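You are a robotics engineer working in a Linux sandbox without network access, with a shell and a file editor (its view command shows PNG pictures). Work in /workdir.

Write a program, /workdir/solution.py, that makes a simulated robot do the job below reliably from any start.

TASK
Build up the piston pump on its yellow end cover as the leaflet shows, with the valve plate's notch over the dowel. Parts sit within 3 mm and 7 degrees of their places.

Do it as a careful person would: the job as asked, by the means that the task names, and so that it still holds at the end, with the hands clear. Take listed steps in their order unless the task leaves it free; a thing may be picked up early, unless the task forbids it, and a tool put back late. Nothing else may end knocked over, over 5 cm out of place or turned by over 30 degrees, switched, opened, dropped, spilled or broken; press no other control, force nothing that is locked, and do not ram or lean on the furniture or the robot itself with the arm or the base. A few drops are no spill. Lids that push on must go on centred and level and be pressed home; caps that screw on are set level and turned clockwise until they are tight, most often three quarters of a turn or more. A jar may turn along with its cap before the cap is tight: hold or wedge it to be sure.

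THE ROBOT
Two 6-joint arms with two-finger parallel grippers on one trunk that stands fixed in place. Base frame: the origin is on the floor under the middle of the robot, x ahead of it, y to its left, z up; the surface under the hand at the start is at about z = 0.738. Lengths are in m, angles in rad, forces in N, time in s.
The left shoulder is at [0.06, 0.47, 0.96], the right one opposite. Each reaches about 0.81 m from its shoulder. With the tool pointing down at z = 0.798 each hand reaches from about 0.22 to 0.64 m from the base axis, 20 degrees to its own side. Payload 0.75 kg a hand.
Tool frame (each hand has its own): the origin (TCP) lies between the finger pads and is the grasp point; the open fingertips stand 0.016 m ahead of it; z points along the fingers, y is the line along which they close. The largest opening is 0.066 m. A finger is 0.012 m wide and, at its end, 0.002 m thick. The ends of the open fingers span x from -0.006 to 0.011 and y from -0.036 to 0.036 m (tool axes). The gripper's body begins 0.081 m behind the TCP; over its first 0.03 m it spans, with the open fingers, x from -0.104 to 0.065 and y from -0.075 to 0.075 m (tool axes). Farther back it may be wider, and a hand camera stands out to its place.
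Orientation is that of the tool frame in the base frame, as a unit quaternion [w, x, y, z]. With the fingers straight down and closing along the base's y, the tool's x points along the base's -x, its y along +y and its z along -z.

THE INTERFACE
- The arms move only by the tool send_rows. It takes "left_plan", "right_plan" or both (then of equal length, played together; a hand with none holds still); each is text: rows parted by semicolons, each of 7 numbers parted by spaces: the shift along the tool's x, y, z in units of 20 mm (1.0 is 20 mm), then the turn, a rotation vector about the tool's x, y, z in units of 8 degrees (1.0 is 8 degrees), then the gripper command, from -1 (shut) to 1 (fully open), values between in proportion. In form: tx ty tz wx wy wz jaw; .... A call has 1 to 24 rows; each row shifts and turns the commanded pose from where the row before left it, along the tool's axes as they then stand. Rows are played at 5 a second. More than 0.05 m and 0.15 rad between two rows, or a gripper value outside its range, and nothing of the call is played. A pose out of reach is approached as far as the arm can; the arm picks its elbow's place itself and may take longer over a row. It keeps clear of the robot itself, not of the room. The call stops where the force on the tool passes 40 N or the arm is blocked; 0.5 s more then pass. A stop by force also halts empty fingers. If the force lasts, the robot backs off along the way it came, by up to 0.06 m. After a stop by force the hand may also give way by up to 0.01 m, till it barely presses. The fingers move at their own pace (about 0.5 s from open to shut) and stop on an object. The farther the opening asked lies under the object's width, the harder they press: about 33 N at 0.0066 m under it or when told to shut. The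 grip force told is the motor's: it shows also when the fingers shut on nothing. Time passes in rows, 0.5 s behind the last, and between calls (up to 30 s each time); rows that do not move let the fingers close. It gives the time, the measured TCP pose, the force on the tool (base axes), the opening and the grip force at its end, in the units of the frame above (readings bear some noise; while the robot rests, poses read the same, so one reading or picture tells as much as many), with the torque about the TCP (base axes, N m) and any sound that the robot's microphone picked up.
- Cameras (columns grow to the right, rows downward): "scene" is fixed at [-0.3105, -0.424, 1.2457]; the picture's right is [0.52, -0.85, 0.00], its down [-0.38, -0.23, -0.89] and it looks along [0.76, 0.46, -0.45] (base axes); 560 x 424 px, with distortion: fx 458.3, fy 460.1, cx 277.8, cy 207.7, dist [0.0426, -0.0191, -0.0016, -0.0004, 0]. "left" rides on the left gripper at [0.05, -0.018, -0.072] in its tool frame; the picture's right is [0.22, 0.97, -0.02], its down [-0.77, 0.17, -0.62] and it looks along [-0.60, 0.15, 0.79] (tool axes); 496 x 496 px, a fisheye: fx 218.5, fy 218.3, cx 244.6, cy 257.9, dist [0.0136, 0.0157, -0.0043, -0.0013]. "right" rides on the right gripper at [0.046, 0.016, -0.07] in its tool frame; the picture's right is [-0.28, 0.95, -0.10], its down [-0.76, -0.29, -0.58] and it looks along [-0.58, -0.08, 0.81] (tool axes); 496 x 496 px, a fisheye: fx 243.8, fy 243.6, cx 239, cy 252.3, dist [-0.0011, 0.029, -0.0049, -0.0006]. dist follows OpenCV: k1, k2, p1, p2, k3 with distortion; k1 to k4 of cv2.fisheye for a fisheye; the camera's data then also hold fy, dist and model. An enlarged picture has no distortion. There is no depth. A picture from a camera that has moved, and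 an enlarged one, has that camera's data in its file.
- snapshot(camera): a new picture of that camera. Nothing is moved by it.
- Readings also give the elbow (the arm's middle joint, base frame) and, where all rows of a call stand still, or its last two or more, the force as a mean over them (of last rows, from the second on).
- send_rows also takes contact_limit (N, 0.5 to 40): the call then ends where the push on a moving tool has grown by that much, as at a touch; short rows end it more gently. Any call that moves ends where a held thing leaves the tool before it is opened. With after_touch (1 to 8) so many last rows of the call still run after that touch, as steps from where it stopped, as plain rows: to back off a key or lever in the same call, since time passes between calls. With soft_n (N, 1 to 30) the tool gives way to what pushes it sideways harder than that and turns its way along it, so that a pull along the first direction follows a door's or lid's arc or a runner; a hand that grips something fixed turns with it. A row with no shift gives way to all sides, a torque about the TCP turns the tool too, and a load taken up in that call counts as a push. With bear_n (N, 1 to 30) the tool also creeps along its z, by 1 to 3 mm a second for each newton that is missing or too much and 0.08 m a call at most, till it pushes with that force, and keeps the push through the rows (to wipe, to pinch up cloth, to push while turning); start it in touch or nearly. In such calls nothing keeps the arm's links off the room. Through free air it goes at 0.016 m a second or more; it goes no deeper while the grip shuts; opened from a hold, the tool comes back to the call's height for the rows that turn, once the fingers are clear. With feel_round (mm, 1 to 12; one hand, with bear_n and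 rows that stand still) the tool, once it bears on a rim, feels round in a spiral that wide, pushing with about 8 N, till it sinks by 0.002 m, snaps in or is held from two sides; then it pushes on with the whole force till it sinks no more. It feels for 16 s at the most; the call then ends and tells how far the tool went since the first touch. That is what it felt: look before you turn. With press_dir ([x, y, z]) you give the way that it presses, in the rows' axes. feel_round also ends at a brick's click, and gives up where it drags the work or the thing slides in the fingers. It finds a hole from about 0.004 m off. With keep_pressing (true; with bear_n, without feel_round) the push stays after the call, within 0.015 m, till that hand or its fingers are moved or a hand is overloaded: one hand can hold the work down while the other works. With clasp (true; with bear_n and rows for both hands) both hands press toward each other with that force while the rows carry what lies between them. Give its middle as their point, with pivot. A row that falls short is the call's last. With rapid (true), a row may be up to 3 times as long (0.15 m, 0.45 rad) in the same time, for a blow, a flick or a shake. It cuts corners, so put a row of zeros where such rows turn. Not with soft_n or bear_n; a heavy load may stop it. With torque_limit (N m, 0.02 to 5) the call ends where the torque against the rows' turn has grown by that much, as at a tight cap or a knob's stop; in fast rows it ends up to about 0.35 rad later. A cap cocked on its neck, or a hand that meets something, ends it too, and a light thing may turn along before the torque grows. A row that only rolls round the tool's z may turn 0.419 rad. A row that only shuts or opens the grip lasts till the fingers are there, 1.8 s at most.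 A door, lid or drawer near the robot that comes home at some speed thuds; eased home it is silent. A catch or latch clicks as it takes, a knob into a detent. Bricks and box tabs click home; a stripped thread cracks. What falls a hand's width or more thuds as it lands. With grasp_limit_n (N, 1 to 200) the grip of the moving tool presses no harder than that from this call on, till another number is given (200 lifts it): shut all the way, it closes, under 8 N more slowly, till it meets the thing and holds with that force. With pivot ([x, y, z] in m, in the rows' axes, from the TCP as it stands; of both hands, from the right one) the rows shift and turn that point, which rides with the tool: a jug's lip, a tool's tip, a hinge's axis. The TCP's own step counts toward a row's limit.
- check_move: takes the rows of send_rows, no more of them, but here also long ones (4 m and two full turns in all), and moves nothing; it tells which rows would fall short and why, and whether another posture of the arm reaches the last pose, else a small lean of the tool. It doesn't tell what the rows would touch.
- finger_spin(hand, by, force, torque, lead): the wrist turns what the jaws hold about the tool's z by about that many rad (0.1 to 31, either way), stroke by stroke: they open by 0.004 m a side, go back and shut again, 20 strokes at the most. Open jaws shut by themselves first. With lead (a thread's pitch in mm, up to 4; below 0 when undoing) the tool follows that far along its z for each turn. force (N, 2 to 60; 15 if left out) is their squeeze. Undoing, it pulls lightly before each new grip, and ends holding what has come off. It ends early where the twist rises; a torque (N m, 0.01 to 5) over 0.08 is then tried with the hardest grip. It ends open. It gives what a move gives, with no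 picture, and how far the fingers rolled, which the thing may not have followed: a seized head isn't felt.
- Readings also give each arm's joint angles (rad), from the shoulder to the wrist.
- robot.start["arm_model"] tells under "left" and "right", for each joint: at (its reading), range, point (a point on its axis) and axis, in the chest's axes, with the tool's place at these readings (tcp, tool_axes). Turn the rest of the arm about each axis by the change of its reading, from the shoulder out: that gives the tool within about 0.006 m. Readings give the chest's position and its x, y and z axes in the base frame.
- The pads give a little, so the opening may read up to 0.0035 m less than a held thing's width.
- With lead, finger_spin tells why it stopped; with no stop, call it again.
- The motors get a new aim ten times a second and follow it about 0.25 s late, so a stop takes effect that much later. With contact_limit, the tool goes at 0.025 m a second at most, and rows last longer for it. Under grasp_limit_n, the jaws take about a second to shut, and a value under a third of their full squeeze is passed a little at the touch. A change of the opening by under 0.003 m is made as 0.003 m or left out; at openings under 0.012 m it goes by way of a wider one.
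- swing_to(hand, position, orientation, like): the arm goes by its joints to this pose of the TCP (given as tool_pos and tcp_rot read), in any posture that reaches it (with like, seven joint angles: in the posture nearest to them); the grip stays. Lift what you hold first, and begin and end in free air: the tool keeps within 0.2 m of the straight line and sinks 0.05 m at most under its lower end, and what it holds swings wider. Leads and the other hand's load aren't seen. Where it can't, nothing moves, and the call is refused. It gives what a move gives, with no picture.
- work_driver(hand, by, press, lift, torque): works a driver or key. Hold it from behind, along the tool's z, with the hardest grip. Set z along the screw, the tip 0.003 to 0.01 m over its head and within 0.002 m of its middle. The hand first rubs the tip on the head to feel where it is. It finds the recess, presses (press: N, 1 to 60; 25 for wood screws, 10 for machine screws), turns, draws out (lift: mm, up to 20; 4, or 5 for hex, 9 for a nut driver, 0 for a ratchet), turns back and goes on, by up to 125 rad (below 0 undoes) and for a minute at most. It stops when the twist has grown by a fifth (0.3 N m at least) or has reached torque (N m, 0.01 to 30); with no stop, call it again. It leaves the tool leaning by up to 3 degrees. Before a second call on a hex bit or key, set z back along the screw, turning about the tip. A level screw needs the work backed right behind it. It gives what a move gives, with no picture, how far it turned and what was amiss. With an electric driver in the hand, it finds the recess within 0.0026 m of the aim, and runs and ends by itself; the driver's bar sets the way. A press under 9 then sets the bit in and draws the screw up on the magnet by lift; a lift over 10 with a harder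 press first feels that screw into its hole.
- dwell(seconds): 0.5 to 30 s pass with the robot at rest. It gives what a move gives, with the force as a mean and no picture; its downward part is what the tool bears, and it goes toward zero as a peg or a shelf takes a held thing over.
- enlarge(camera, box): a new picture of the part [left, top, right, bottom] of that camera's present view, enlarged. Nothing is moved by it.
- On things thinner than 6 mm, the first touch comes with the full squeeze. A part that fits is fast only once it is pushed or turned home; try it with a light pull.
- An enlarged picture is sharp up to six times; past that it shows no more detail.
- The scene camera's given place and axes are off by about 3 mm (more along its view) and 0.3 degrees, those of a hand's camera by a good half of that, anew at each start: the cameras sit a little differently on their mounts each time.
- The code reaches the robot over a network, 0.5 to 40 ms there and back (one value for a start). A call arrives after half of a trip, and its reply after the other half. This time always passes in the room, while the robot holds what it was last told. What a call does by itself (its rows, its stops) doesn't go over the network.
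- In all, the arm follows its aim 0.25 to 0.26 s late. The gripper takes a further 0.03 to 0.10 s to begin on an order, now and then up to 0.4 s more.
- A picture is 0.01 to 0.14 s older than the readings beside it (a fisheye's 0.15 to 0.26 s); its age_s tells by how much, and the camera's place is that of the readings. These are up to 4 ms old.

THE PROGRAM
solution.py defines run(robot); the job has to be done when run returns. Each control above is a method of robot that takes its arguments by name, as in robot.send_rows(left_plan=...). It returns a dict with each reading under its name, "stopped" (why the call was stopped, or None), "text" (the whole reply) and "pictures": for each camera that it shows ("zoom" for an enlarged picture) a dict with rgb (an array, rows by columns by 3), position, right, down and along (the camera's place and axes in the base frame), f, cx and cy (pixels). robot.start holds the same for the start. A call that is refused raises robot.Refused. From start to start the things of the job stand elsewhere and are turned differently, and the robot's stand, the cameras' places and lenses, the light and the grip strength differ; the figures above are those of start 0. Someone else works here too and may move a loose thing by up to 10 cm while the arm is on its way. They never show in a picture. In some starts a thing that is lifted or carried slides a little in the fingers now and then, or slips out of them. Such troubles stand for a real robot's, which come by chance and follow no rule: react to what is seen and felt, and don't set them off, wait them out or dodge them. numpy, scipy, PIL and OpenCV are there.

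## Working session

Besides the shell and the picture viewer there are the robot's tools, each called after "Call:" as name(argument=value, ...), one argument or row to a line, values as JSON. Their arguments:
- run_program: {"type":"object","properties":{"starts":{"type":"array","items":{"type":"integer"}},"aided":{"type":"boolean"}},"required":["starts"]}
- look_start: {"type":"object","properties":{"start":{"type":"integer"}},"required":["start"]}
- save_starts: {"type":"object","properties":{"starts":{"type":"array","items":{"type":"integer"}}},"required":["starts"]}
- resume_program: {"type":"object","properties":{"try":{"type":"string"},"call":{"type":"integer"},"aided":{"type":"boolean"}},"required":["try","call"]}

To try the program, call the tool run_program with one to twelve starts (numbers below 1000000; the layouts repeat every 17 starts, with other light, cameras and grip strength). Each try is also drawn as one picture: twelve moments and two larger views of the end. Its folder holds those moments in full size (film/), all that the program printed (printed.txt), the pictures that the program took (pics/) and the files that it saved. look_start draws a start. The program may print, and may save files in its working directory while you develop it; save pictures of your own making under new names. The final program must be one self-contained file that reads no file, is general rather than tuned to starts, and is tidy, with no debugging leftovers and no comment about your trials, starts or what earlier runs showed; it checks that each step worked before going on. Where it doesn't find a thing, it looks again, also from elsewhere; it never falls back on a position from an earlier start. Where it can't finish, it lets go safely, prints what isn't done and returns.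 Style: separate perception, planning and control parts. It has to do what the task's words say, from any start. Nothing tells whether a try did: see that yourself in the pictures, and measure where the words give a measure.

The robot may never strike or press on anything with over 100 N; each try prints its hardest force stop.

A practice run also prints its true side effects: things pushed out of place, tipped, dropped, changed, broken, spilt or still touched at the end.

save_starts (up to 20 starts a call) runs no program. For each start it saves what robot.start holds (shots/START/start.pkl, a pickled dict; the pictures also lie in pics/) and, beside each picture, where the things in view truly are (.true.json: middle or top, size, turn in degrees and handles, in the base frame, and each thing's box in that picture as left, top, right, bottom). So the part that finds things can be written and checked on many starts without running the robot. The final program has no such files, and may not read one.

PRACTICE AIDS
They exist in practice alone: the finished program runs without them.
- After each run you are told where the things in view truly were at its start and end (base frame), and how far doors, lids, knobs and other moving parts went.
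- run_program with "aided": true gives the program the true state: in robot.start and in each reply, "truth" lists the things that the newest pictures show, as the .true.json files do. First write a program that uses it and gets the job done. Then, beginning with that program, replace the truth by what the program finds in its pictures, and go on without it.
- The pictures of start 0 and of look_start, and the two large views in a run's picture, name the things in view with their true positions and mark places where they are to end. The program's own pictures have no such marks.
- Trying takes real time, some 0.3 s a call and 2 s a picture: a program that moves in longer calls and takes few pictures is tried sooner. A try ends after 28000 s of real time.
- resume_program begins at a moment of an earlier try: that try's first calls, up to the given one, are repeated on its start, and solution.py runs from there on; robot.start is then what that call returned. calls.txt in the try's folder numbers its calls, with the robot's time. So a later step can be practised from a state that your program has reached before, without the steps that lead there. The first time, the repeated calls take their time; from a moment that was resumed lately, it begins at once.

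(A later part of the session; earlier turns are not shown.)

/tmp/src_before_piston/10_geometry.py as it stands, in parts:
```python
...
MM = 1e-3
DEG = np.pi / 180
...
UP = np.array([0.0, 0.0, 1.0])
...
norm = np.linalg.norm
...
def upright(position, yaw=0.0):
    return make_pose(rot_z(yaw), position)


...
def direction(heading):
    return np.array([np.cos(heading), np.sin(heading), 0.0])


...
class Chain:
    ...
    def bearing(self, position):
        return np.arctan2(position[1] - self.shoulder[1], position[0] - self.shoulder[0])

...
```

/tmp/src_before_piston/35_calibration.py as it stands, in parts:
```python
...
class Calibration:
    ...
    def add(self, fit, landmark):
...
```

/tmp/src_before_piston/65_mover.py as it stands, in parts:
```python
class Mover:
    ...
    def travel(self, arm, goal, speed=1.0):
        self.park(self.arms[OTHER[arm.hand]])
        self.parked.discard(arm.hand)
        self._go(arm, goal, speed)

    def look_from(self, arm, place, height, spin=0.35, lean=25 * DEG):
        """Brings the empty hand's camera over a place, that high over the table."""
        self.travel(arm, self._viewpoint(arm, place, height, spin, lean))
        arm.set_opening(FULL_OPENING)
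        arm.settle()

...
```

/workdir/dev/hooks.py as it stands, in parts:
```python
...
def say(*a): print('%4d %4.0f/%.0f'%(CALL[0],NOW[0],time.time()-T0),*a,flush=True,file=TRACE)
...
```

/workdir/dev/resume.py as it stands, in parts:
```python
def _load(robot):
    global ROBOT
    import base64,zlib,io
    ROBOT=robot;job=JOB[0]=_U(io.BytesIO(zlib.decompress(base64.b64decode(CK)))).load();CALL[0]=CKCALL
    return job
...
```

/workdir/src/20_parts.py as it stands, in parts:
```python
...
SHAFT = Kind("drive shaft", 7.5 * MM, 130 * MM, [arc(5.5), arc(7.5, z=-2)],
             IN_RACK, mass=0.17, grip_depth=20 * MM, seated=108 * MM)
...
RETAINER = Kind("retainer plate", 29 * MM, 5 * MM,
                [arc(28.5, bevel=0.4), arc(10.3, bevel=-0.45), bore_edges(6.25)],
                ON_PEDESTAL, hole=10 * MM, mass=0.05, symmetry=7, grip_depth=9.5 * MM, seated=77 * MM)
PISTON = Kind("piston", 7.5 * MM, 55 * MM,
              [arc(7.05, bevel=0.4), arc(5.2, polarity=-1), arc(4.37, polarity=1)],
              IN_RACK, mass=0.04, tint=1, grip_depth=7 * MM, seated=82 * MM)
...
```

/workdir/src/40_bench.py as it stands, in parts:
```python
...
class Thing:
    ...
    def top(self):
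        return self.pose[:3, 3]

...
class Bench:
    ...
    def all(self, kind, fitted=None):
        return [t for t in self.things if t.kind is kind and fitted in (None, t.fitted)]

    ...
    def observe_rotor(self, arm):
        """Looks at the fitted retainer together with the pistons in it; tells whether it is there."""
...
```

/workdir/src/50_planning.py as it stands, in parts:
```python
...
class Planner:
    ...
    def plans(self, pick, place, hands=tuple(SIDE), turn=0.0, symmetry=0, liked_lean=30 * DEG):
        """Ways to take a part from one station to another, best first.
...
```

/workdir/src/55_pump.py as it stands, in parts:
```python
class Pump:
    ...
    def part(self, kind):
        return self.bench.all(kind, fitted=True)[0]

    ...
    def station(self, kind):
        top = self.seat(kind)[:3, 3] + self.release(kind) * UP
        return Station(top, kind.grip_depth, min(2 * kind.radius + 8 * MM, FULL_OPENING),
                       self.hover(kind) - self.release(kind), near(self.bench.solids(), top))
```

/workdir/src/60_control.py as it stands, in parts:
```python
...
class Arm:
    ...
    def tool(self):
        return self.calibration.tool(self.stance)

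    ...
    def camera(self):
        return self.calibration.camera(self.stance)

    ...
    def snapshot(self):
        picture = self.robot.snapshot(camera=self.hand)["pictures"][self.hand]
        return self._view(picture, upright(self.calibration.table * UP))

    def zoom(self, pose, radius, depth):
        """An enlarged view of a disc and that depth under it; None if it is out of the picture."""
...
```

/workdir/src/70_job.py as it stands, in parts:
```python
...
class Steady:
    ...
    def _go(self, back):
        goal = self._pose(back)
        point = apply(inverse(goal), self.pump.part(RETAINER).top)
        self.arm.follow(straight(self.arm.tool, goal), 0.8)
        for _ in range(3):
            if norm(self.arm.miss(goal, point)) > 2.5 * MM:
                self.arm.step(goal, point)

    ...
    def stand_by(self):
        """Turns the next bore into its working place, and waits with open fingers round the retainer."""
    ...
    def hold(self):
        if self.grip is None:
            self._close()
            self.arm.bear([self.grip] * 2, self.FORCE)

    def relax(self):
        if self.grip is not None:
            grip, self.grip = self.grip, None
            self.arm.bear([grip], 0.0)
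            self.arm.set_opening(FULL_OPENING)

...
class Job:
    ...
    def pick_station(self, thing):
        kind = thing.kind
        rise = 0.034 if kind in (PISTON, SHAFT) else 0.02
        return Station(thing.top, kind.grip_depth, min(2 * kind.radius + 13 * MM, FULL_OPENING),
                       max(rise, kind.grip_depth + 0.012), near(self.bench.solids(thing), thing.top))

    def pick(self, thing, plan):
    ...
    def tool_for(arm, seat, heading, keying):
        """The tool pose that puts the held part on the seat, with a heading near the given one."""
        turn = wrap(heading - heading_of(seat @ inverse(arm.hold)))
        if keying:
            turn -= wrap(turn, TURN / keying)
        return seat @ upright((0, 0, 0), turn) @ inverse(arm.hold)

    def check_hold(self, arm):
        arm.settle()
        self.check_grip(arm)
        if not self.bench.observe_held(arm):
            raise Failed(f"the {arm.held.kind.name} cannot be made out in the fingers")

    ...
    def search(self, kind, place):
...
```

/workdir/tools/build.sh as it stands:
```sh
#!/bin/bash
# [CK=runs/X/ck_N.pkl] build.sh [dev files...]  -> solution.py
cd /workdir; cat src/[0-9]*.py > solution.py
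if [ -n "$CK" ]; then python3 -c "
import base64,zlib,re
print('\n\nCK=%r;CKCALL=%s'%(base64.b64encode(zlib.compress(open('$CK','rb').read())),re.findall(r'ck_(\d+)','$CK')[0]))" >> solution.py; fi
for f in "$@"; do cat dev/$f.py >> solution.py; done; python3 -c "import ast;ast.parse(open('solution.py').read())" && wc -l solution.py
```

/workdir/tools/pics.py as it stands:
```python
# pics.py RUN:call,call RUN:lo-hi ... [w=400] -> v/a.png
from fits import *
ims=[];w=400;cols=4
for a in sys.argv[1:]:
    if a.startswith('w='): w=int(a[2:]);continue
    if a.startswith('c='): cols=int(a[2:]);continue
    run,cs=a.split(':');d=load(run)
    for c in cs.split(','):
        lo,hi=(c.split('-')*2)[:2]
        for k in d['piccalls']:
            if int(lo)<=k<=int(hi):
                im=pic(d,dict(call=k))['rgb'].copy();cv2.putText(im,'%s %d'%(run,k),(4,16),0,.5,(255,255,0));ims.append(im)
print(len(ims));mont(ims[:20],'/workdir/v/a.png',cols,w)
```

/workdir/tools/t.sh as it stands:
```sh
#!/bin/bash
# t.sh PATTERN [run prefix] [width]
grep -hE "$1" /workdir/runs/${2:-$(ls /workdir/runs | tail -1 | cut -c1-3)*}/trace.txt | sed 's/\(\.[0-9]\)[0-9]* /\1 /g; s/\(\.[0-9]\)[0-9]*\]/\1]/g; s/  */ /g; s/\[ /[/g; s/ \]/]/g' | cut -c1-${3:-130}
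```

View /workdir/v/a.png

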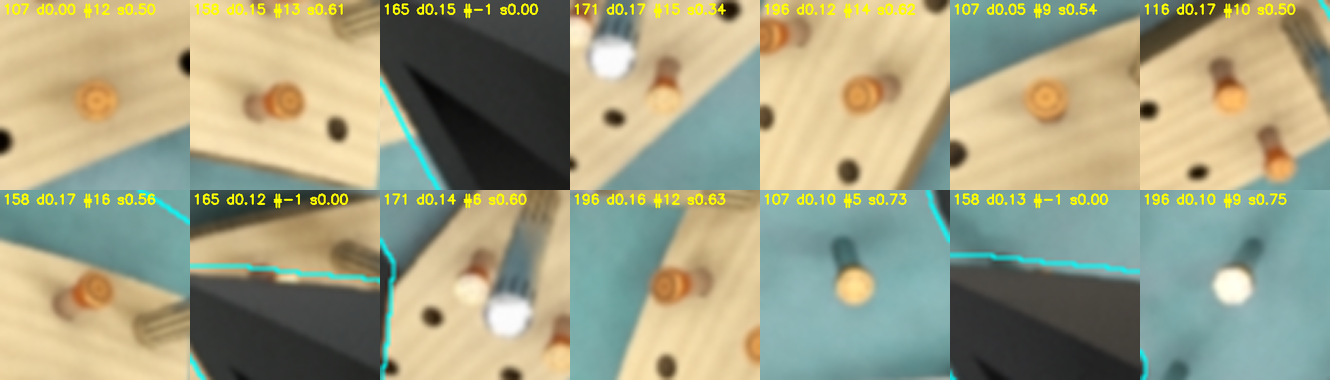

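```bash
cd /workdir; ls runs/040_start5/ck_*; cat > dev/x1.py <<'E'
def _run(robot):
    j=_load(robot);j.steady.stand_by()
    L,R=j.mover.arms['left'],j.mover.arms['right'];st=j.pump.station(PISTON)
    plan,t=min(((next(j.planner.plans(j.pick_station(t),st,['right'])),t) for t in j.bench.all(PISTON,False)),key=lambda o:o[0].cost)
    j.pick(t,plan);top=j.pump.part(RETAINER).top;d=top-L.camera[:3,3];s=np.arctan2(d[1],d[0]);say('X cam',d/MM,s/DEG)
    for a in (-50,50):
        P=top+.045*direction(s+a*DEG)+(.055+.016)*UP
        j.mover.travel(R,j.tool_for(R,upright(P),plan.place_heading,0),.7);j.check_hold(R)
        L.snapshot();L.zoom(R.tool@R.hold,.014,.06);say('X pic');j.bench.observe_rotor(R)
    for i in range(4):
        j.steady.hold();j.bench.observe_rotor(L);j.bench.observe_rotor(R)
        j.steady.relax();j.bench.observe_rotor(R);j.bench.observe_rotor(L)
        j.steady._go(0)
E
CK=$(ls runs/040_start5/ck_4[5-9]*) tools/build.sh hooks resume x1
```

```text
runs/040_start5/ck_117.pkl
runs/040_start5/ck_168.pkl
runs/040_start5/ck_220.pkl
runs/040_start5/ck_308.pkl
runs/040_start5/ck_358.pkl
runs/040_start5/ck_413.pkl
runs/040_start5/ck_464.pkl
2153 solution.py
```

Call:
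resume_program(
  try="040_start5",
  call=464,
)

```text
start 5: the program ran to its end; ended at 631 s after 77 calls; force stops 0; side effects: us piston6 is still touched; picture: runs/041_start5/film.png
truly, at the start (base frame, m): valve plate middle [0.325, 0.175, 0.757], turned -170.0 degrees; cylinder barrel middle [0.34, -0.086, 0.757], turned -158.0 degrees; barrel spring middle [0.569, 0.177, 0.741], turned -95.0 degrees; ball guide middle [0.386, 0.387, 0.752], turned -169.0 degrees; retainer plate middle [0.319, 0.264, 0.756], turned 117.0 degrees; drive shaft middle [0.534, -0.327, 0.804], turned -52.0 degrees; thrust plate middle [0.315, 0.351, 0.758], turned -155.0 degrees; pump piston middle [0.401, -0.271, 0.763], turned 53.0 degrees; pump piston middle [0.326, -0.292, 0.763], turned 10.0 degrees; pump piston middle [0.357, -0.329, 0.763], turned 136.0 degrees; pump piston middle [0.414, -0.376, 0.763], turned -3.0 degrees; pump piston middle [0.403, -0.148, 0.763], turned 180.0 degrees; pump piston middle [0.53, -0.243, 0.767], turned -157.0 degrees; pump piston middle [0.68, -0.278, 0.763], turned 122.0 degrees; parts board middle [0.368, 0.266, 0.746], turned -87.0 degrees; pump end cover middle [0.483, -0.006, 0.754], turned -80.0 degrees
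truly, at the end (base frame, m): valve plate middle [0.483, -0.006, 0.771], turned -80.0 degrees; cylinder barrel middle [0.484, -0.006, 0.797], turned -131.0 degrees; barrel spring middle [0.485, -0.007, 0.825], turned -92.0 degrees; ball guide middle [0.485, -0.007, 0.839], turned 131.0 degrees; retainer plate middle [0.485, -0.007, 0.841], turned 127.0 degrees; drive shaft middle [0.484, -0.006, 0.81], turned -45.0 degrees; thrust plate middle [0.315, 0.351, 0.758], turned -155.0 degrees; pump piston middle [0.401, -0.271, 0.763], turned 53.0 degrees; pump piston middle [0.326, -0.292, 0.763], turned 10.0 degrees; pump piston middle [0.357, -0.329, 0.763], turned 136.0 degrees; pump piston middle [0.414, -0.376, 0.763], turned -3.0 degrees; pump piston middle [0.403, -0.148, 0.763], turned 180.0 degrees; pump piston middle [0.502, -0.049, 0.889], turned -137.0 degrees; pump piston middle [0.68, -0.278, 0.763], turned 122.0 degrees; pump end cover middle [0.483, -0.006, 0.754], turned -80.0 degrees; leaflet middle [0.729, 0.028, 0.868], turned -81.0 degrees
```

```bash
cd /workdir; tools/t.sh "X |ROTOR|STEADY|Error|PICK" | cut -c1-70
```

```text
 468 562/542 ROTOR left True [2.0 0.2 77.] -80.6
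 469 563/544 PICK piston [525.1 -244.6 793.8] right lean 33 head 61 ->
 490 595/572 X cam [-30.7 -53.9 -65.5] -119.64432788117107
 496 602/580 X pic
 497 602/581 ROTOR right True [0.5 -0.2 77.] 177.2
 503 606/588 X pic
 504 606/588 ROTOR right True [0.9 0.0 77.] 177.0
 506 609/602 STEADY -104 68 [-0.4 0.5 12.6 -0.1 0. -0.0]
 507 609/603 ROTOR left True [3.5 -0.0 77.] 177.7
 508 609/604 ROTOR right True [2.6 -0.3 77.] 177.6
 511 611/614 ROTOR right True [2.2 -0.1 77.] 177.7
 512 611/614 ROTOR left True [3.1 -0.0 77.] 177.8
 515 615/626 STEADY -104 68 [2.2 -0.1 9.9 -0.0 0.1 -0.1]
 516 615/627 ROTOR left True [3.5 -0.1 77.] 178.0
 517 615/628 ROTOR right True [2.6 -0.3 77.] 177.9
 520 617/642 ROTOR right True [2.2 -0.1 77.] 178.0
 521 617/642 ROTOR left True [3.0 -0.0 77.] 178.0
 524 621/652 STEADY -104 68 [2.1 -1.5 10.9 0.0 0.1 -0.0]
 525 621/653 ROTOR left True [3.3 -0.0 77.] 178.3
 526 621/653 ROTOR right True [2.5 -0.2 77.] 178.3
 529 623/661 ROTOR right True [2.2 -0.1 77.] 178.1
 530 623/662 ROTOR left True [2.9 0.1 77.] 178.1
 533 627/676 STEADY -104 68 [1.2 1.7 11.7 -0.0 -0.1 0.]
 534 627/676 ROTOR left True [3.5 -0.0 77.] 178.3
 535 627/677 ROTOR right True [2.6 -0.4 77.] 178.2
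 538 629/684 ROTOR right True [2.2 -0.1 77.] 178.3
 539 629/685 ROTOR left True [3.0 -0.0 77.] 178.1
```

```bash
cd /workdir; python3 tools/pics.py 041_start5:495,496,503 w=496 c=3
```

```text
3
```

View /workdir/v/a.png

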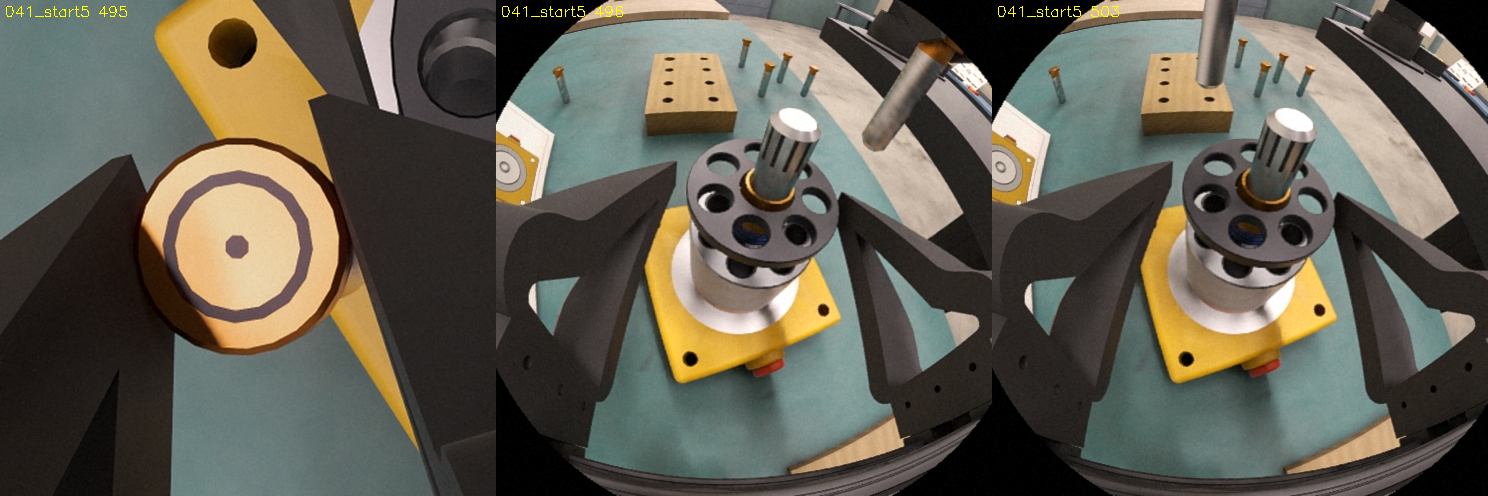

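```bash
cd /workdir; cat > tools/ss.py <<'E'
import re,glob,collections,sys
R=collections.defaultdict(list);H=collections.defaultdict(list)
for f in sorted(glob.glob('runs/%s*/trace.txt'%sys.argv[1])):
    prev=None;k=None
    for l in open(f):
        w=re.sub(r'[\[\]]',' ',l).split()
        if 'CHECKPOINT' in l: k=w[3]
        if ' LOWER' in l: low=w[3]
        if 'SITS' in l and 'piston' not in l:
            q=re.search(r' q([\d.]+)',prev)
            R[k].append('L%s '%low+('None' if 'None' in l else 'q%s z%.1f r%.1f'%(q and q[1][1:],float(w[-2]),abs(complex(float(w[-4]),float(w[-3]))))))
        if k and 'fit' in l and 'end cover' in l:
            q=re.search(r' q([\d.]+)',l);H[k].append(float(q[1]) if q else 0)
        prev=l
for k in R: print(k,' | '.join(R[k]));print('   cover q',sorted(H[k])[:6])
print('piston cover q',sorted(H['piston'])[:8])
E
python3 tools/ss.py 040; python3 - <<'E'
import re,glob,numpy as np
for f in sorted(glob.glob('/workdir/runs/040*/trace.txt')):
    for l in open(f):
        if 'HELD' in l and 'True' in l:
            v=np.array(re.findall(r'-?\d+\.\d*',l.split('True')[1])[:7],float)
            if abs(v[:3]).max()>3 or abs(v[3:6]).max()>3: print(f[-17:-10],l.split()[0],l.split()[3],v.round(1),end='; ')
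E
```

```text
valve L0.2 q.94 z-0.2 r0.5 | L0.5 q.94 z0.2 r0.4 | L1.8 q.94 z-0.2 r0.3 | L0.4 q.96 z-0.3 r0.5 | L0.0 q.91 z-0.0 r0.4 | L1.5 q.00 z-0.1 r0.3 | L1.1 q.97 z-0.0 r0.4 | L0.6 q.94 z-0.4 r0.5 | L0.8 q.91 z0.0 r0.4 | L-0.1 q.94 z-0.1 r0.5
   cover q [1.0, 1.0, 1.0, 1.0, 1.0, 1.0]
drive L0.0 q.96 z-0.4 r0.3 | L-0.4 q.91 z-0.5 r0.4 | L-0.1 q.92 z-0.5 r0.3 | L0.2 q.92 z-0.3 r0.6 | L0.2 q.88 z-0.5 r0.3 | L0.4 q.90 z-0.4 r0.1 | L-0.2 q.84 z-0.3 r0.6 | L-0.4 q.91 z-0.2 r0.6 | L0.4 q.94 z-0.4 r0.4 | L-0.7 q.96 z-0.2 r0.6
   cover q [0.97, 0.99, 0.99, 1.0, 1.0, 1.0]
cylinder L0.3 q.92 z-0.5 r0.5 | L0.6 q.88 z-0.2 r0.2 | L0.4 q.85 z-0.4 r0.1 | L-1.7 q.91 z-0.9 r0.4 | L0.7 q.00 z-1.4 r0.5 | L4.0 q.97 z-0.5 r1.0 | L3.5 q.88 z-0.4 r0.5 | L0.7 q.00 z-1.1 r0.2 | L0.2 q.93 z-0.3 r0.2
   cover q [0, 0, 0, 0, 0, 0.96]
spring L-0.9 q.93 z-1.8 r0.6 | L-0.4 q.63 z2.1 r0.8 | L-0.8 q.84 z-1.3 r1.0 | L2.4 q.79 z-2.1 r0.2 | L-0.0 q.83 z-0.9 r0.6 | L0.1 q.88 z-2.6 r0.4 | L0.8 q.82 z-2.0 r0.8 | L0.7 q.88 z-2.3 r0.6
   cover q [0, 0.91, 0.91, 1.0, 1.0, 1.0]
ball L-0.6 q.98 z-2.3 r0.6 | L-0.0 q.98 z-2.5 r0.3 | L-0.9 q.98 z-2.2 r0.7 | L0.5 q.93 z-2.4 r0.5 | L0.2 q.98 z-2.1 r0.4 | L0.8 q.95 z-2.6 r0.4 | L2.8 q.96 z-2.6 r0.3
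   cover q [0.91, 0.94, 0.98, 0.98, 0.99, 1.0]
retainer L7.8 None | L-0.2 q.97 z0.2 r0.8 | L8.3 q.96 z1.2 r0.7 | L0.5 q.97 z1.0 r0.9 | L0.1 q.95 z1.3 r0.6 | L0.8 q.97 z1.3 r0.9 | L0.0 q.95 z0.6 r0.5
   cover q [0, 0, 0, 0, 0, 0.91]
thrust L0.6 q.85 z-0.7 r0.6 | L-0.1 q.95 z-1.0 r0.7
   cover q [0, 0.93, 1.0, 1.0]
piston cover q [0, 0.16, 0.37, 0.4, 0.44, 0.54, 0.57, 0.65]
start12 482 retainer [ 5.3 -1.1  1.6 -0.1  0.2 -0.1  0.5]; start12 510 retainer [-3.9 -0.9 -2.8  0.8 -0.1 -2.4 11. ]; 
```

```bash
cd /workdir; cat > dev/x1.py <<'E'
def _run(robot):
    j=_load(robot)
    R=j.mover.arms['right'];s=j.bench.all(SHAFT)[0]
    j.mover.look_from(R,s.top-.13*direction(R.chain.bearing(s.top)),.22,.2,55*DEG)
    R.zoom(s.pose,.012,.13);say('X pic')
    p=min(j.bench.all(PISTON),key=lambda t:norm(t.top[:2]-[.68,-.278]));R.zoom(p.pose,.01,.055);say('X pic')
    plan=next(j.planner.plans(j.pick_station(s),j.pump.station(SHAFT),['right']));j.pick(s,plan)
    L=j.mover.arms['left'];j.mover.travel(R,j.tool_for(R,upright([.44,-.08,.96]),plan.place_heading,0));j.mover.parked.add('right')
    j.mover.look_from(L,[.36,.08],.23,.2,70*DEG);L.zoom(R.tool@R.hold@upright(-.02*UP),.02,.12);say('X pic');L.zoom(R.tool@R.hold@upright(-.1*UP),.015,.03)
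E
CK=runs/040_start5/ck_117.pkl tools/build.sh hooks resume x1
```

```text
2149 solution.py
```

Call:
resume_program(
  try="040_start5",
  call=117,
)

```text
start 5: the program ran to its end; ended at 169 s after 36 calls; force stops 0; side effects: us pump shaft is still touched; picture: runs/042_start5/film.png
truly, at the start (base frame, m): valve plate middle [0.325, 0.175, 0.757], turned -170.0 degrees; cylinder barrel middle [0.34, -0.086, 0.757], turned -158.0 degrees; barrel spring middle [0.569, 0.177, 0.741], turned -95.0 degrees; ball guide middle [0.386, 0.387, 0.752], turned -169.0 degrees; retainer plate middle [0.319, 0.264, 0.756], turned 117.0 degrees; drive shaft middle [0.534, -0.327, 0.804], turned -52.0 degrees; thrust plate middle [0.315, 0.351, 0.758], turned -155.0 degrees; pump piston middle [0.401, -0.271, 0.763], turned 53.0 degrees; pump piston middle [0.326, -0.292, 0.763], turned 10.0 degrees; pump piston middle [0.357, -0.329, 0.763], turned 136.0 degrees; pump piston middle [0.414, -0.376, 0.763], turned -3.0 degrees; pump piston middle [0.403, -0.148, 0.763], turned 180.0 degrees; pump piston middle [0.53, -0.243, 0.767], turned -157.0 degrees; pump piston middle [0.68, -0.278, 0.763], turned 122.0 degrees; parts board middle [0.368, 0.266, 0.746], turned -87.0 degrees; pump end cover middle [0.483, -0.006, 0.754], turned -80.0 degrees
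truly, at the end (base frame, m): valve plate middle [0.325, 0.175, 0.757], turned -170.0 degrees; cylinder barrel middle [0.34, -0.086, 0.757], turned -158.0 degrees; barrel spring middle [0.569, 0.177, 0.741], turned -95.0 degrees; ball guide middle [0.386, 0.387, 0.752], turned -169.0 degrees; retainer plate middle [0.319, 0.264, 0.756], turned 117.0 degrees; drive shaft middle [0.446, -0.081, 0.901], turned -42.0 degrees; thrust plate middle [0.315, 0.351, 0.758], turned -155.0 degrees; pump piston middle [0.401, -0.271, 0.763], turned 53.0 degrees; pump piston middle [0.326, -0.292, 0.763], turned 10.0 degrees; pump piston middle [0.357, -0.329, 0.763], turned 136.0 degrees; pump piston middle [0.414, -0.376, 0.763], turned -3.0 degrees; pump piston middle [0.403, -0.148, 0.763], turned 180.0 degrees; pump piston middle [0.53, -0.243, 0.767], turned -158.0 degrees; pump piston middle [0.68, -0.278, 0.763], turned 122.0 degrees; pump end cover middle [0.483, -0.006, 0.754], turned -80.0 degrees; parts board middle [0.368, 0.266, 0.746], turned -87.0 degrees
```

```bash
cd /workdir; tools/t.sh "X |Error|PICK" | cut -c1-70
```

```text
 121 124/80 X pic
 122 124/81 X pic
 122 124/81 PICK drive shaft [528.7 -329.3 868.7] right lean 33 head 5
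 152 169/118 X pic
```

```bash
cd /workdir; ls; wc -l src/*.py dev/*.py tools/*; cat tools/build.sh
```

```text
dev
exp
pics
runs
shots
solution.py
src
start0
tools
v
   226 src/10_geometry.py
   114 src/20_parts.py
   297 src/30_views.py
   115 src/35_calibration.py
    66 src/38_chart.py
   183 src/40_bench.py
   234 src/50_planning.py
    55 src/55_pump.py
   315 src/60_control.py
    43 src/65_mover.py
   396 src/70_job.py
     8 src/90_run.py
    29 dev/aided.py
    77 dev/hooks.py
     8 dev/resume.py
     9 dev/x1.py
    14 dev/x1base.py
    12 dev/x_tip.py
    37 dev/x_twohand.py
     7 tools/build.sh
     7 tools/ck.py
    24 tools/fits.py
     8 tools/j.py
    14 tools/lib.py
    21 tools/m1.py
     9 tools/m2.py
    18 tools/m3.py
    12 tools/m4.py
     4 tools/m5.py
    15 tools/mont.py
    13 tools/pics.py
    18 tools/plot.py
    19 tools/pp.py
     9 tools/refit.py
    16 tools/ss.py
    15 tools/steps.py
     3 tools/sub.py
     3 tools/t.sh
    13 tools/truth.py
     2 tools/x.sh
  2488 total
#!/bin/bash
# [CK=runs/X/ck_N.pkl] build.sh [dev files...]  -> solution.py
cd /workdir; cat src/[0-9]*.py > solution.py
if [ -n "$CK" ]; then python3 -c "
import base64,zlib,re
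print('\n\nCK=%r;CKCALL=%s'%(base64.b64encode(zlib.compress(open('$CK','rb').read())),re.findall(r'ck_(\d+)','$CK')[0]))" >> solution.py; fi
for f in "$@"; do cat dev/$f.py >> solution.py; done; python3 -c "import ast;ast.parse(open('solution.py').read())" && wc -l solution.py
```

```bash
cd /workdir; cat src/10_geometry.py src/20_parts.py
```

```text
"""Build up the rotating group of an axial piston pump on its end cover.

The parts go on in the leaflet's order: valve plate, drive shaft, cylinder barrel, spring, ball
guide, retainer plate, seven pistons, thrust plate.

Geometry     rigid motions, the arms' kinematics and the shapes of the hand and the parts.
Perception   finds parts by fitting their edges in the hand cameras' pictures, and learns from
             the same fits how far the hands truly lie from their readings.
Planning     chooses hands, grips and paths that are within reach and clear of everything.
Control      drives the soft arms along those paths and closes the loop on their readings.
Job          looks, picks, fits and checks, one part after the other.
"""
import itertools
from dataclasses import dataclass

import cv2
import numpy as np

# ------------------------------------------------------------------------------------------------
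# Geometry
# ------------------------------------------------------------------------------------------------

MM = 1e-3
DEG = np.pi / 180
TURN = 2 * np.pi
UP = np.array([0.0, 0.0, 1.0])
SIDE = {"left": -1, "right": 1}
OTHER = {"left": "right", "right": "left"}
norm = np.linalg.norm


def rot_x(angle):
    c, s = np.cos(angle), np.sin(angle)
    return np.array([[1, 0, 0], [0, c, -s], [0, s, c]])


def rot_y(angle):
    c, s = np.cos(angle), np.sin(angle)
    return np.array([[c, 0, s], [0, 1, 0], [-s, 0, c]])


def rot_z(angle):
    c, s = np.cos(angle), np.sin(angle)
    return np.array([[c, -s, 0], [s, c, 0], [0, 0, 1]])


def wrap(angle, period=TURN):
    return (angle + period / 2) % period - period / 2


def skew(v):
    return np.array([[0, -v[2], v[1]], [v[2], 0, -v[0]], [-v[1], v[0], 0]])


def make_pose(rotation, position=(0, 0, 0)):
    pose = np.eye(4)
    pose[:3, :3] = rotation
    pose[:3, 3] = position
    return pose


def upright(position, yaw=0.0):
    return make_pose(rot_z(yaw), position)


def shifted(pose, shift):
    return make_pose(pose[:3, :3], pose[:3, 3] + shift)


def inverse(pose):
    return make_pose(pose[:3, :3].T, -pose[:3, 3] @ pose[:3, :3])


def apply(pose, points):
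    return np.asarray(points) @ pose[:3, :3].T + pose[:3, 3]


def to_pose(motion):
    """The pose given by a shift and a rotation vector."""
    return make_pose(cv2.Rodrigues(np.array(motion[3:], float))[0], motion[:3])


def to_motion(pose):
    """The shift and the rotation vector of a pose."""
    r = pose[:3, :3]
    axis = np.array([r[2, 1] - r[1, 2], r[0, 2] - r[2, 0], r[1, 0] - r[0, 1]]) / 2
    sine = norm(axis) + 1e-15
    return np.concatenate([pose[:3, 3], axis * np.arctan2(sine, (np.trace(r) - 1) / 2) / sine])


def adjoint(pose):
    """Carries small motions from the pose's own axes into the outer frame."""
    matrix = np.zeros((6, 6))
    matrix[:3, :3] = matrix[3:, 3:] = pose[:3, :3]
    matrix[:3, 3:] = skew(pose[:3, 3]) @ pose[:3, :3]
    return matrix


def yaw_of(pose):
    return np.arctan2(pose[1, 0] - pose[0, 1], pose[0, 0] + pose[1, 1])


def tilt_of(pose):
    return np.arctan2(norm(pose[:2, 2]), pose[2, 2])


def level_distance(a, b):
    return norm(a[:2, 3] - b[:2, 3])


def direction(heading):
    return np.array([np.cos(heading), np.sin(heading), 0.0])


def tool_rotation(heading, lean):
    """Fingers down, leaning toward the heading, with the hand's camera on top."""
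    return rot_z(heading) @ rot_y(-lean) @ np.diag([1.0, -1.0, -1.0])


def heading_of(tool):
    return np.arctan2(tool[0, 1], -tool[1, 1])


class Chain:
    """Nominal kinematics of one arm."""

    UPPER_ARM = np.hypot(0.3, 0.05955)
    ELBOW_BEND = np.arctan2(0.05955, 0.3)
    FOREARM = 0.3
    HAND = 0.19974
    ELBOW_MASS, WRIST_MASS, HAND_MASS = 0.85, 0.55, 0.6
    LOWER = np.array([-3.05, -1.8, 0.25, -3.05, -1.83, -3.05])
    UPPER = np.array([3.05, 1.22, 3.1, 3.05, 2.19, 3.05])

    def __init__(self, hand):
        self.side = SIDE[hand]
        self.shoulder = np.array([0.06, -self.side * 0.47, 0.96])

    def _links(self, q):
        base = rot_z(self.side * q[0])
        elbow = self.shoulder + base @ rot_y(q[1] + self.ELBOW_BEND)[:, 2] * self.UPPER_ARM
        forearm = base @ rot_y(q[1] + q[2] - np.pi / 2) @ rot_x(self.side * q[3])
        wrist = elbow + forearm[:, 0] * self.FOREARM
        hand = forearm @ rot_y(q[4] + np.pi / 2) @ rot_z(self.side * q[5])
        return base, elbow, forearm, wrist, make_pose(hand, wrist + hand[:, 2] * self.HAND)

    def _axes(self, base, forearm, tool):
        return np.array([self.side * UP, base[:, 1], base[:, 1],
                         self.side * forearm[:, 0], forearm[:, 1], self.side * tool[:3, 2]])

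    def forward(self, q):
        return self._links(q)[-1]

    def screws(self, q):
        """Each joint's motion per radian, as columns in the base frame."""
        base, elbow, forearm, wrist, tool = self._links(q)
        axes = self._axes(base, forearm, tool)
        points = np.array([self.shoulder, self.shoulder, elbow, wrist, wrist, wrist])
        return np.vstack([np.cross(points, axes).T, axes.T])

    def weight_torques(self, q, load):
        """Joint torques from the weight of the arm and of its load (kg)."""
        base, elbow, forearm, wrist, tool = self._links(q)
        mass = self.WRIST_MASS + self.HAND_MASS + load
        at_wrist = (self.HAND_MASS * (apply(tool, [-0.025, 0, -0.09]) - wrist)
                    + load * (tool[:3, 3] - wrist))
        at_elbow = at_wrist + mass * (wrist - elbow)
        at_shoulder = at_elbow + (mass + self.ELBOW_MASS) * (elbow - self.shoulder)
        moments = np.array([at_shoulder, at_shoulder, at_elbow, at_wrist, at_wrist, at_wrist])
        axes = self._axes(base, forearm, tool)
        return 9.81 * (axes[:, 1] * moments[:, 0] - axes[:, 0] * moments[:, 1])

    def wrist(self, tool):
        """The wrist's bearing, distance and height, seen from the shoulder."""
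        x, y, z = tool[:3, 3] - tool[:3, 2] * self.HAND - self.shoulder
        return np.array([np.arctan2(y, x), np.hypot(x, y), z])

    def bearing(self, position):
        return np.arctan2(position[1] - self.shoulder[1], position[0] - self.shoulder[0])

    def solve(self, tool):
        """Joint angles for a tool pose; out of reach, the arm is stretched toward it."""
        bearing, distance, height = self.wrist(tool)
        a, b = self.UPPER_ARM, self.FOREARM
        span = min(max(np.hypot(distance, height), 0.05), a + b - 1e-6)
        shoulder = np.arctan2(distance, height) - np.arccos((a * a + span**2 - b * b) / (2 * a * span))
        elbow = np.arccos((span**2 - a * a - b * b) / (2 * a * b))
        m = (rot_z(bearing) @ rot_y(shoulder + elbow - np.pi / 2)).T @ tool[:3, :3]
        return np.array([self.side * bearing, shoulder - self.ELBOW_BEND, elbow + self.ELBOW_BEND,
                         self.side * np.arctan2(m[1, 2], -m[2, 2]),
                         np.arctan2(np.hypot(m[1, 2], m[2, 2]), m[0, 2]),
                         self.side * np.arctan2(m[0, 1], -m[0, 0])])


CHAINS = {hand: Chain(hand) for hand in SIDE}

FULL_OPENING = 0.066
FINGER_END = 0.016


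def finger_section(back, opening, side):
    """Corners, in the tool frame, of a finger's cross-section that far back from its end."""
    low, high = -0.8 * MM - 0.38 * back, 9.2 * MM + 0.22 * back
    inner, outer = opening / 2 + 0.08 * back, opening / 2 + 1.6 * MM + 0.38 * back
    return np.array([[x, side * y, FINGER_END - back]
                     for x, y in ((low, inner), (high, inner), (high, outer), (low, outer))])


@dataclass
class Solid:
    """A prism hanging down from its pose: a rectangle of the half sizes, grown by the radius."""

    pose: np.ndarray
    height: float
    radius: float = 0.0
    half: tuple = (0.0, 0.0)

    def distances(self, points):
        local = (points - self.pose[:3, 3]) @ self.pose[:3, :3]
        x, y = abs(local[:, 0]) - self.half[0], abs(local[:, 1]) - self.half[1]
        aside = corner_distance(x, y) - self.radius
        return corner_distance(aside, abs(local[:, 2] + self.height / 2) - self.height / 2)


def corner_distance(a, b):
    return np.hypot(np.maximum(a, 0), np.maximum(b, 0)) + np.minimum(np.maximum(a, b), 0)


def arc(radius, z=0.0, centre=(0.0, 0.0), start=0.0, end=TURN, polarity=0, wall=0.0, bevel=0.0):
    """Edge samples on a level arc given in mm: position, tangent, polarity, wall and bevel.

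    The polarity is 1 where the inside is known to be the brighter side, -1 for the outside.
    A wall of that depth under the arc faces outward, or inward if negative; where the camera
    sees it, the outline runs along its foot. A bevel, signed likewise, shows either of its edges.
    """
    count = int(np.clip(5 * radius, 30, 90) * (end - start) / TURN)
    angle = start + (np.arange(count) + 0.5) * (end - start) / count
    c, s, one = np.cos(angle), np.sin(angle), np.ones(count)
    return np.column_stack([(centre[0] + radius * c) * MM, (centre[1] + radius * s) * MM,
                            z * MM * one, -s, c, 0 * one, np.outer(one, [polarity, wall * MM, bevel * MM])])


def cylinder_points(radius, height, rings=2):
    rim = arc(radius / MM)[::2, :3]
    return np.vstack([rim - depth * UP for depth in np.linspace(0, height, rings)])


def line(start, end, count=6):
    """Edge samples on a straight line given in mm."""
    start, along = np.array(start) * MM, np.subtract(end, start) * MM
    return np.array([[*(start + along * (i + 0.5) / count), *(along / norm(along)), 0, 0, 0]
                     for i in range(count)])


BORES = [19.5 * MM * direction(TURN / 4 + i * TURN / 7) for i in range(7)]
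DOWEL = np.array([0.0, -25.0, 3.0]) * MM


def bore_edges(radius):
    return np.vstack([arc(radius, centre=bore / MM, bevel=5.87 - radius) for bore in BORES])


@dataclass(eq=False)
class Kind:
    """A kind of part. Its frame lies in the middle of its top face, with z up."""

    name: str
    radius: float
    height: float
    curves: list              # groups of edge samples, all of which show on the real thing
    berth: float = 0.0        # how far a pedestal raises it over the board, or the rack lets it sink
    hole: float = 0.0
    mass: float = 0.0
    symmetry: int = 0         # number of equal turns; 0 for a plain round part
    tint: int = 0             # 1 if it is more red than blue, -1 if more blue than red
    grip_depth: float = 0.0   # how far under the top the fingers end
    seated: float = 0.0       # height of its top over the cover's face in the finished pump

    def __post_init__(self):
        self.edges = np.vstack(self.curves)
        self.relief = (abs(self.edges[:, 7]) - self.edges[:, 2]).max()
        self.groups = np.repeat(np.arange(len(self.curves)), [len(c) for c in self.curves])

    def edges_from(self, eye):
        """The edge samples as they show from a point in the part's frame."""
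        edges = self.edges.copy()
        outward = np.cross(edges[:, 3:6], UP)
        facing = ((eye - edges[:, :3]) * outward).sum(1) * edges[:, 7] > 0
        edges[facing, 2] -= abs(edges[facing, 7])
        return edges


ON_PEDESTAL, IN_RACK = 9 * MM, -26 * MM
WIDEST_SPIGOT = 10 * MM

COVER = Kind("end cover", 70 * MM, 32 * MM,
             [arc(40.9), np.vstack([arc(4.15, centre=c, polarity=-1)
                                    for c in itertools.product((-44, 44), repeat=2)])],
             hole=30 * MM, symmetry=4, tint=1)
VALVE = Kind("valve plate", 29 * MM, 8 * MM,
             [arc(28.5, start=-80 * DEG, end=260 * DEG, bevel=0.4), arc(13.3, bevel=-1.1),
              np.vstack([arc(r, start=a - 48 * DEG, end=a + 48 * DEG)
                         for r in (16.1, 23) for a in (0, np.pi)]),
              np.vstack([line((-3, -28, 0), (-3, -23.5, 0)), line((3, -28, 0), (3, -23.5, 0)),
                         line((-2.5, -23, 0), (2.5, -23, 0))])],
             ON_PEDESTAL, hole=12 * MM, mass=0.1, symmetry=1, grip_depth=6.5 * MM, seated=8 * MM)
SHAFT = Kind("drive shaft", 7.5 * MM, 130 * MM, [arc(5.5), arc(7.5, z=-2)],
             IN_RACK, mass=0.17, grip_depth=20 * MM, seated=108 * MM)
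BARREL = Kind("cylinder barrel", 29 * MM, 44 * MM,
              [arc(28.45, bevel=0.45), arc(8.9, bevel=-1.05), bore_edges(6.6)],
              hole=8 * MM, mass=0.5, symmetry=7, grip_depth=20 * MM, seated=52 * MM)
SPRING = Kind("spring", 11 * MM, 12 * MM, [arc(10.9, z=-1.3, wall=9.4), arc(8.4, z=-1.3, wall=-9.4)],
              hole=8 * MM, mass=0.01, tint=-1, grip_depth=9 * MM, seated=64 * MM)
GUIDE = Kind("ball guide", 12 * MM, 16 * MM, [arc(7.95), arc(8.97), arc(11.95, z=-8, wall=8)],
             hole=8 * MM, mass=0.02, tint=1, grip_depth=13.5 * MM, seated=80 * MM)
RETAINER = Kind("retainer plate", 29 * MM, 5 * MM,
                [arc(28.5, bevel=0.4), arc(10.3, bevel=-0.45), bore_edges(6.25)],
                ON_PEDESTAL, hole=10 * MM, mass=0.05, symmetry=7, grip_depth=9.5 * MM, seated=77 * MM)
PISTON = Kind("piston", 7.5 * MM, 55 * MM,
              [arc(7.05, bevel=0.4), arc(5.2, polarity=-1), arc(4.37, polarity=1)],
              IN_RACK, mass=0.04, tint=1, grip_depth=7 * MM, seated=82 * MM)
THRUST = Kind("thrust plate", 29 * MM, 10 * MM, [arc(28.45, bevel=0.45), arc(9.5, bevel=-1.5)],
              ON_PEDESTAL, hole=8 * MM, mass=0.18, grip_depth=11.5 * MM, seated=92 * MM)


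def rotor(count):
    """The retainer with that many pistons home in it; its frame lies level with their heads."""
    holes = [arc(6.25, -5, bore / MM, bevel=-0.38) for bore in BORES[count:]]
    heads = [arc(radius, 0, bore / MM, polarity=polarity)
             for bore in BORES[:count] for radius, polarity in ((5.2, -1), (4.37, 1))]
    return Kind("retainer plate", 29 * MM, 10 * MM, [np.vstack([arc(28.5, -5, bevel=0.4), *holes, *heads])])


ROTORS = [rotor(count) for count in range(8)]
ORDER = [VALVE, SHAFT, BARREL, SPRING, GUIDE, RETAINER, *[PISTON] * 7, THRUST]
MOST_DISTINCT_FIRST = [VALVE, RETAINER, BARREL, THRUST, PISTON, SPRING, GUIDE, SHAFT]

BOARD_SIZE = (0.19, 0.27, 0.009)
RACK_SIZE = (0.096, 0.176, 0.03)
LEAFLET_STAND, LEAFLET_HEIGHT, LEAFLET_SLOPE = (0.193, 0.42), 0.297, 63 * DEG
```

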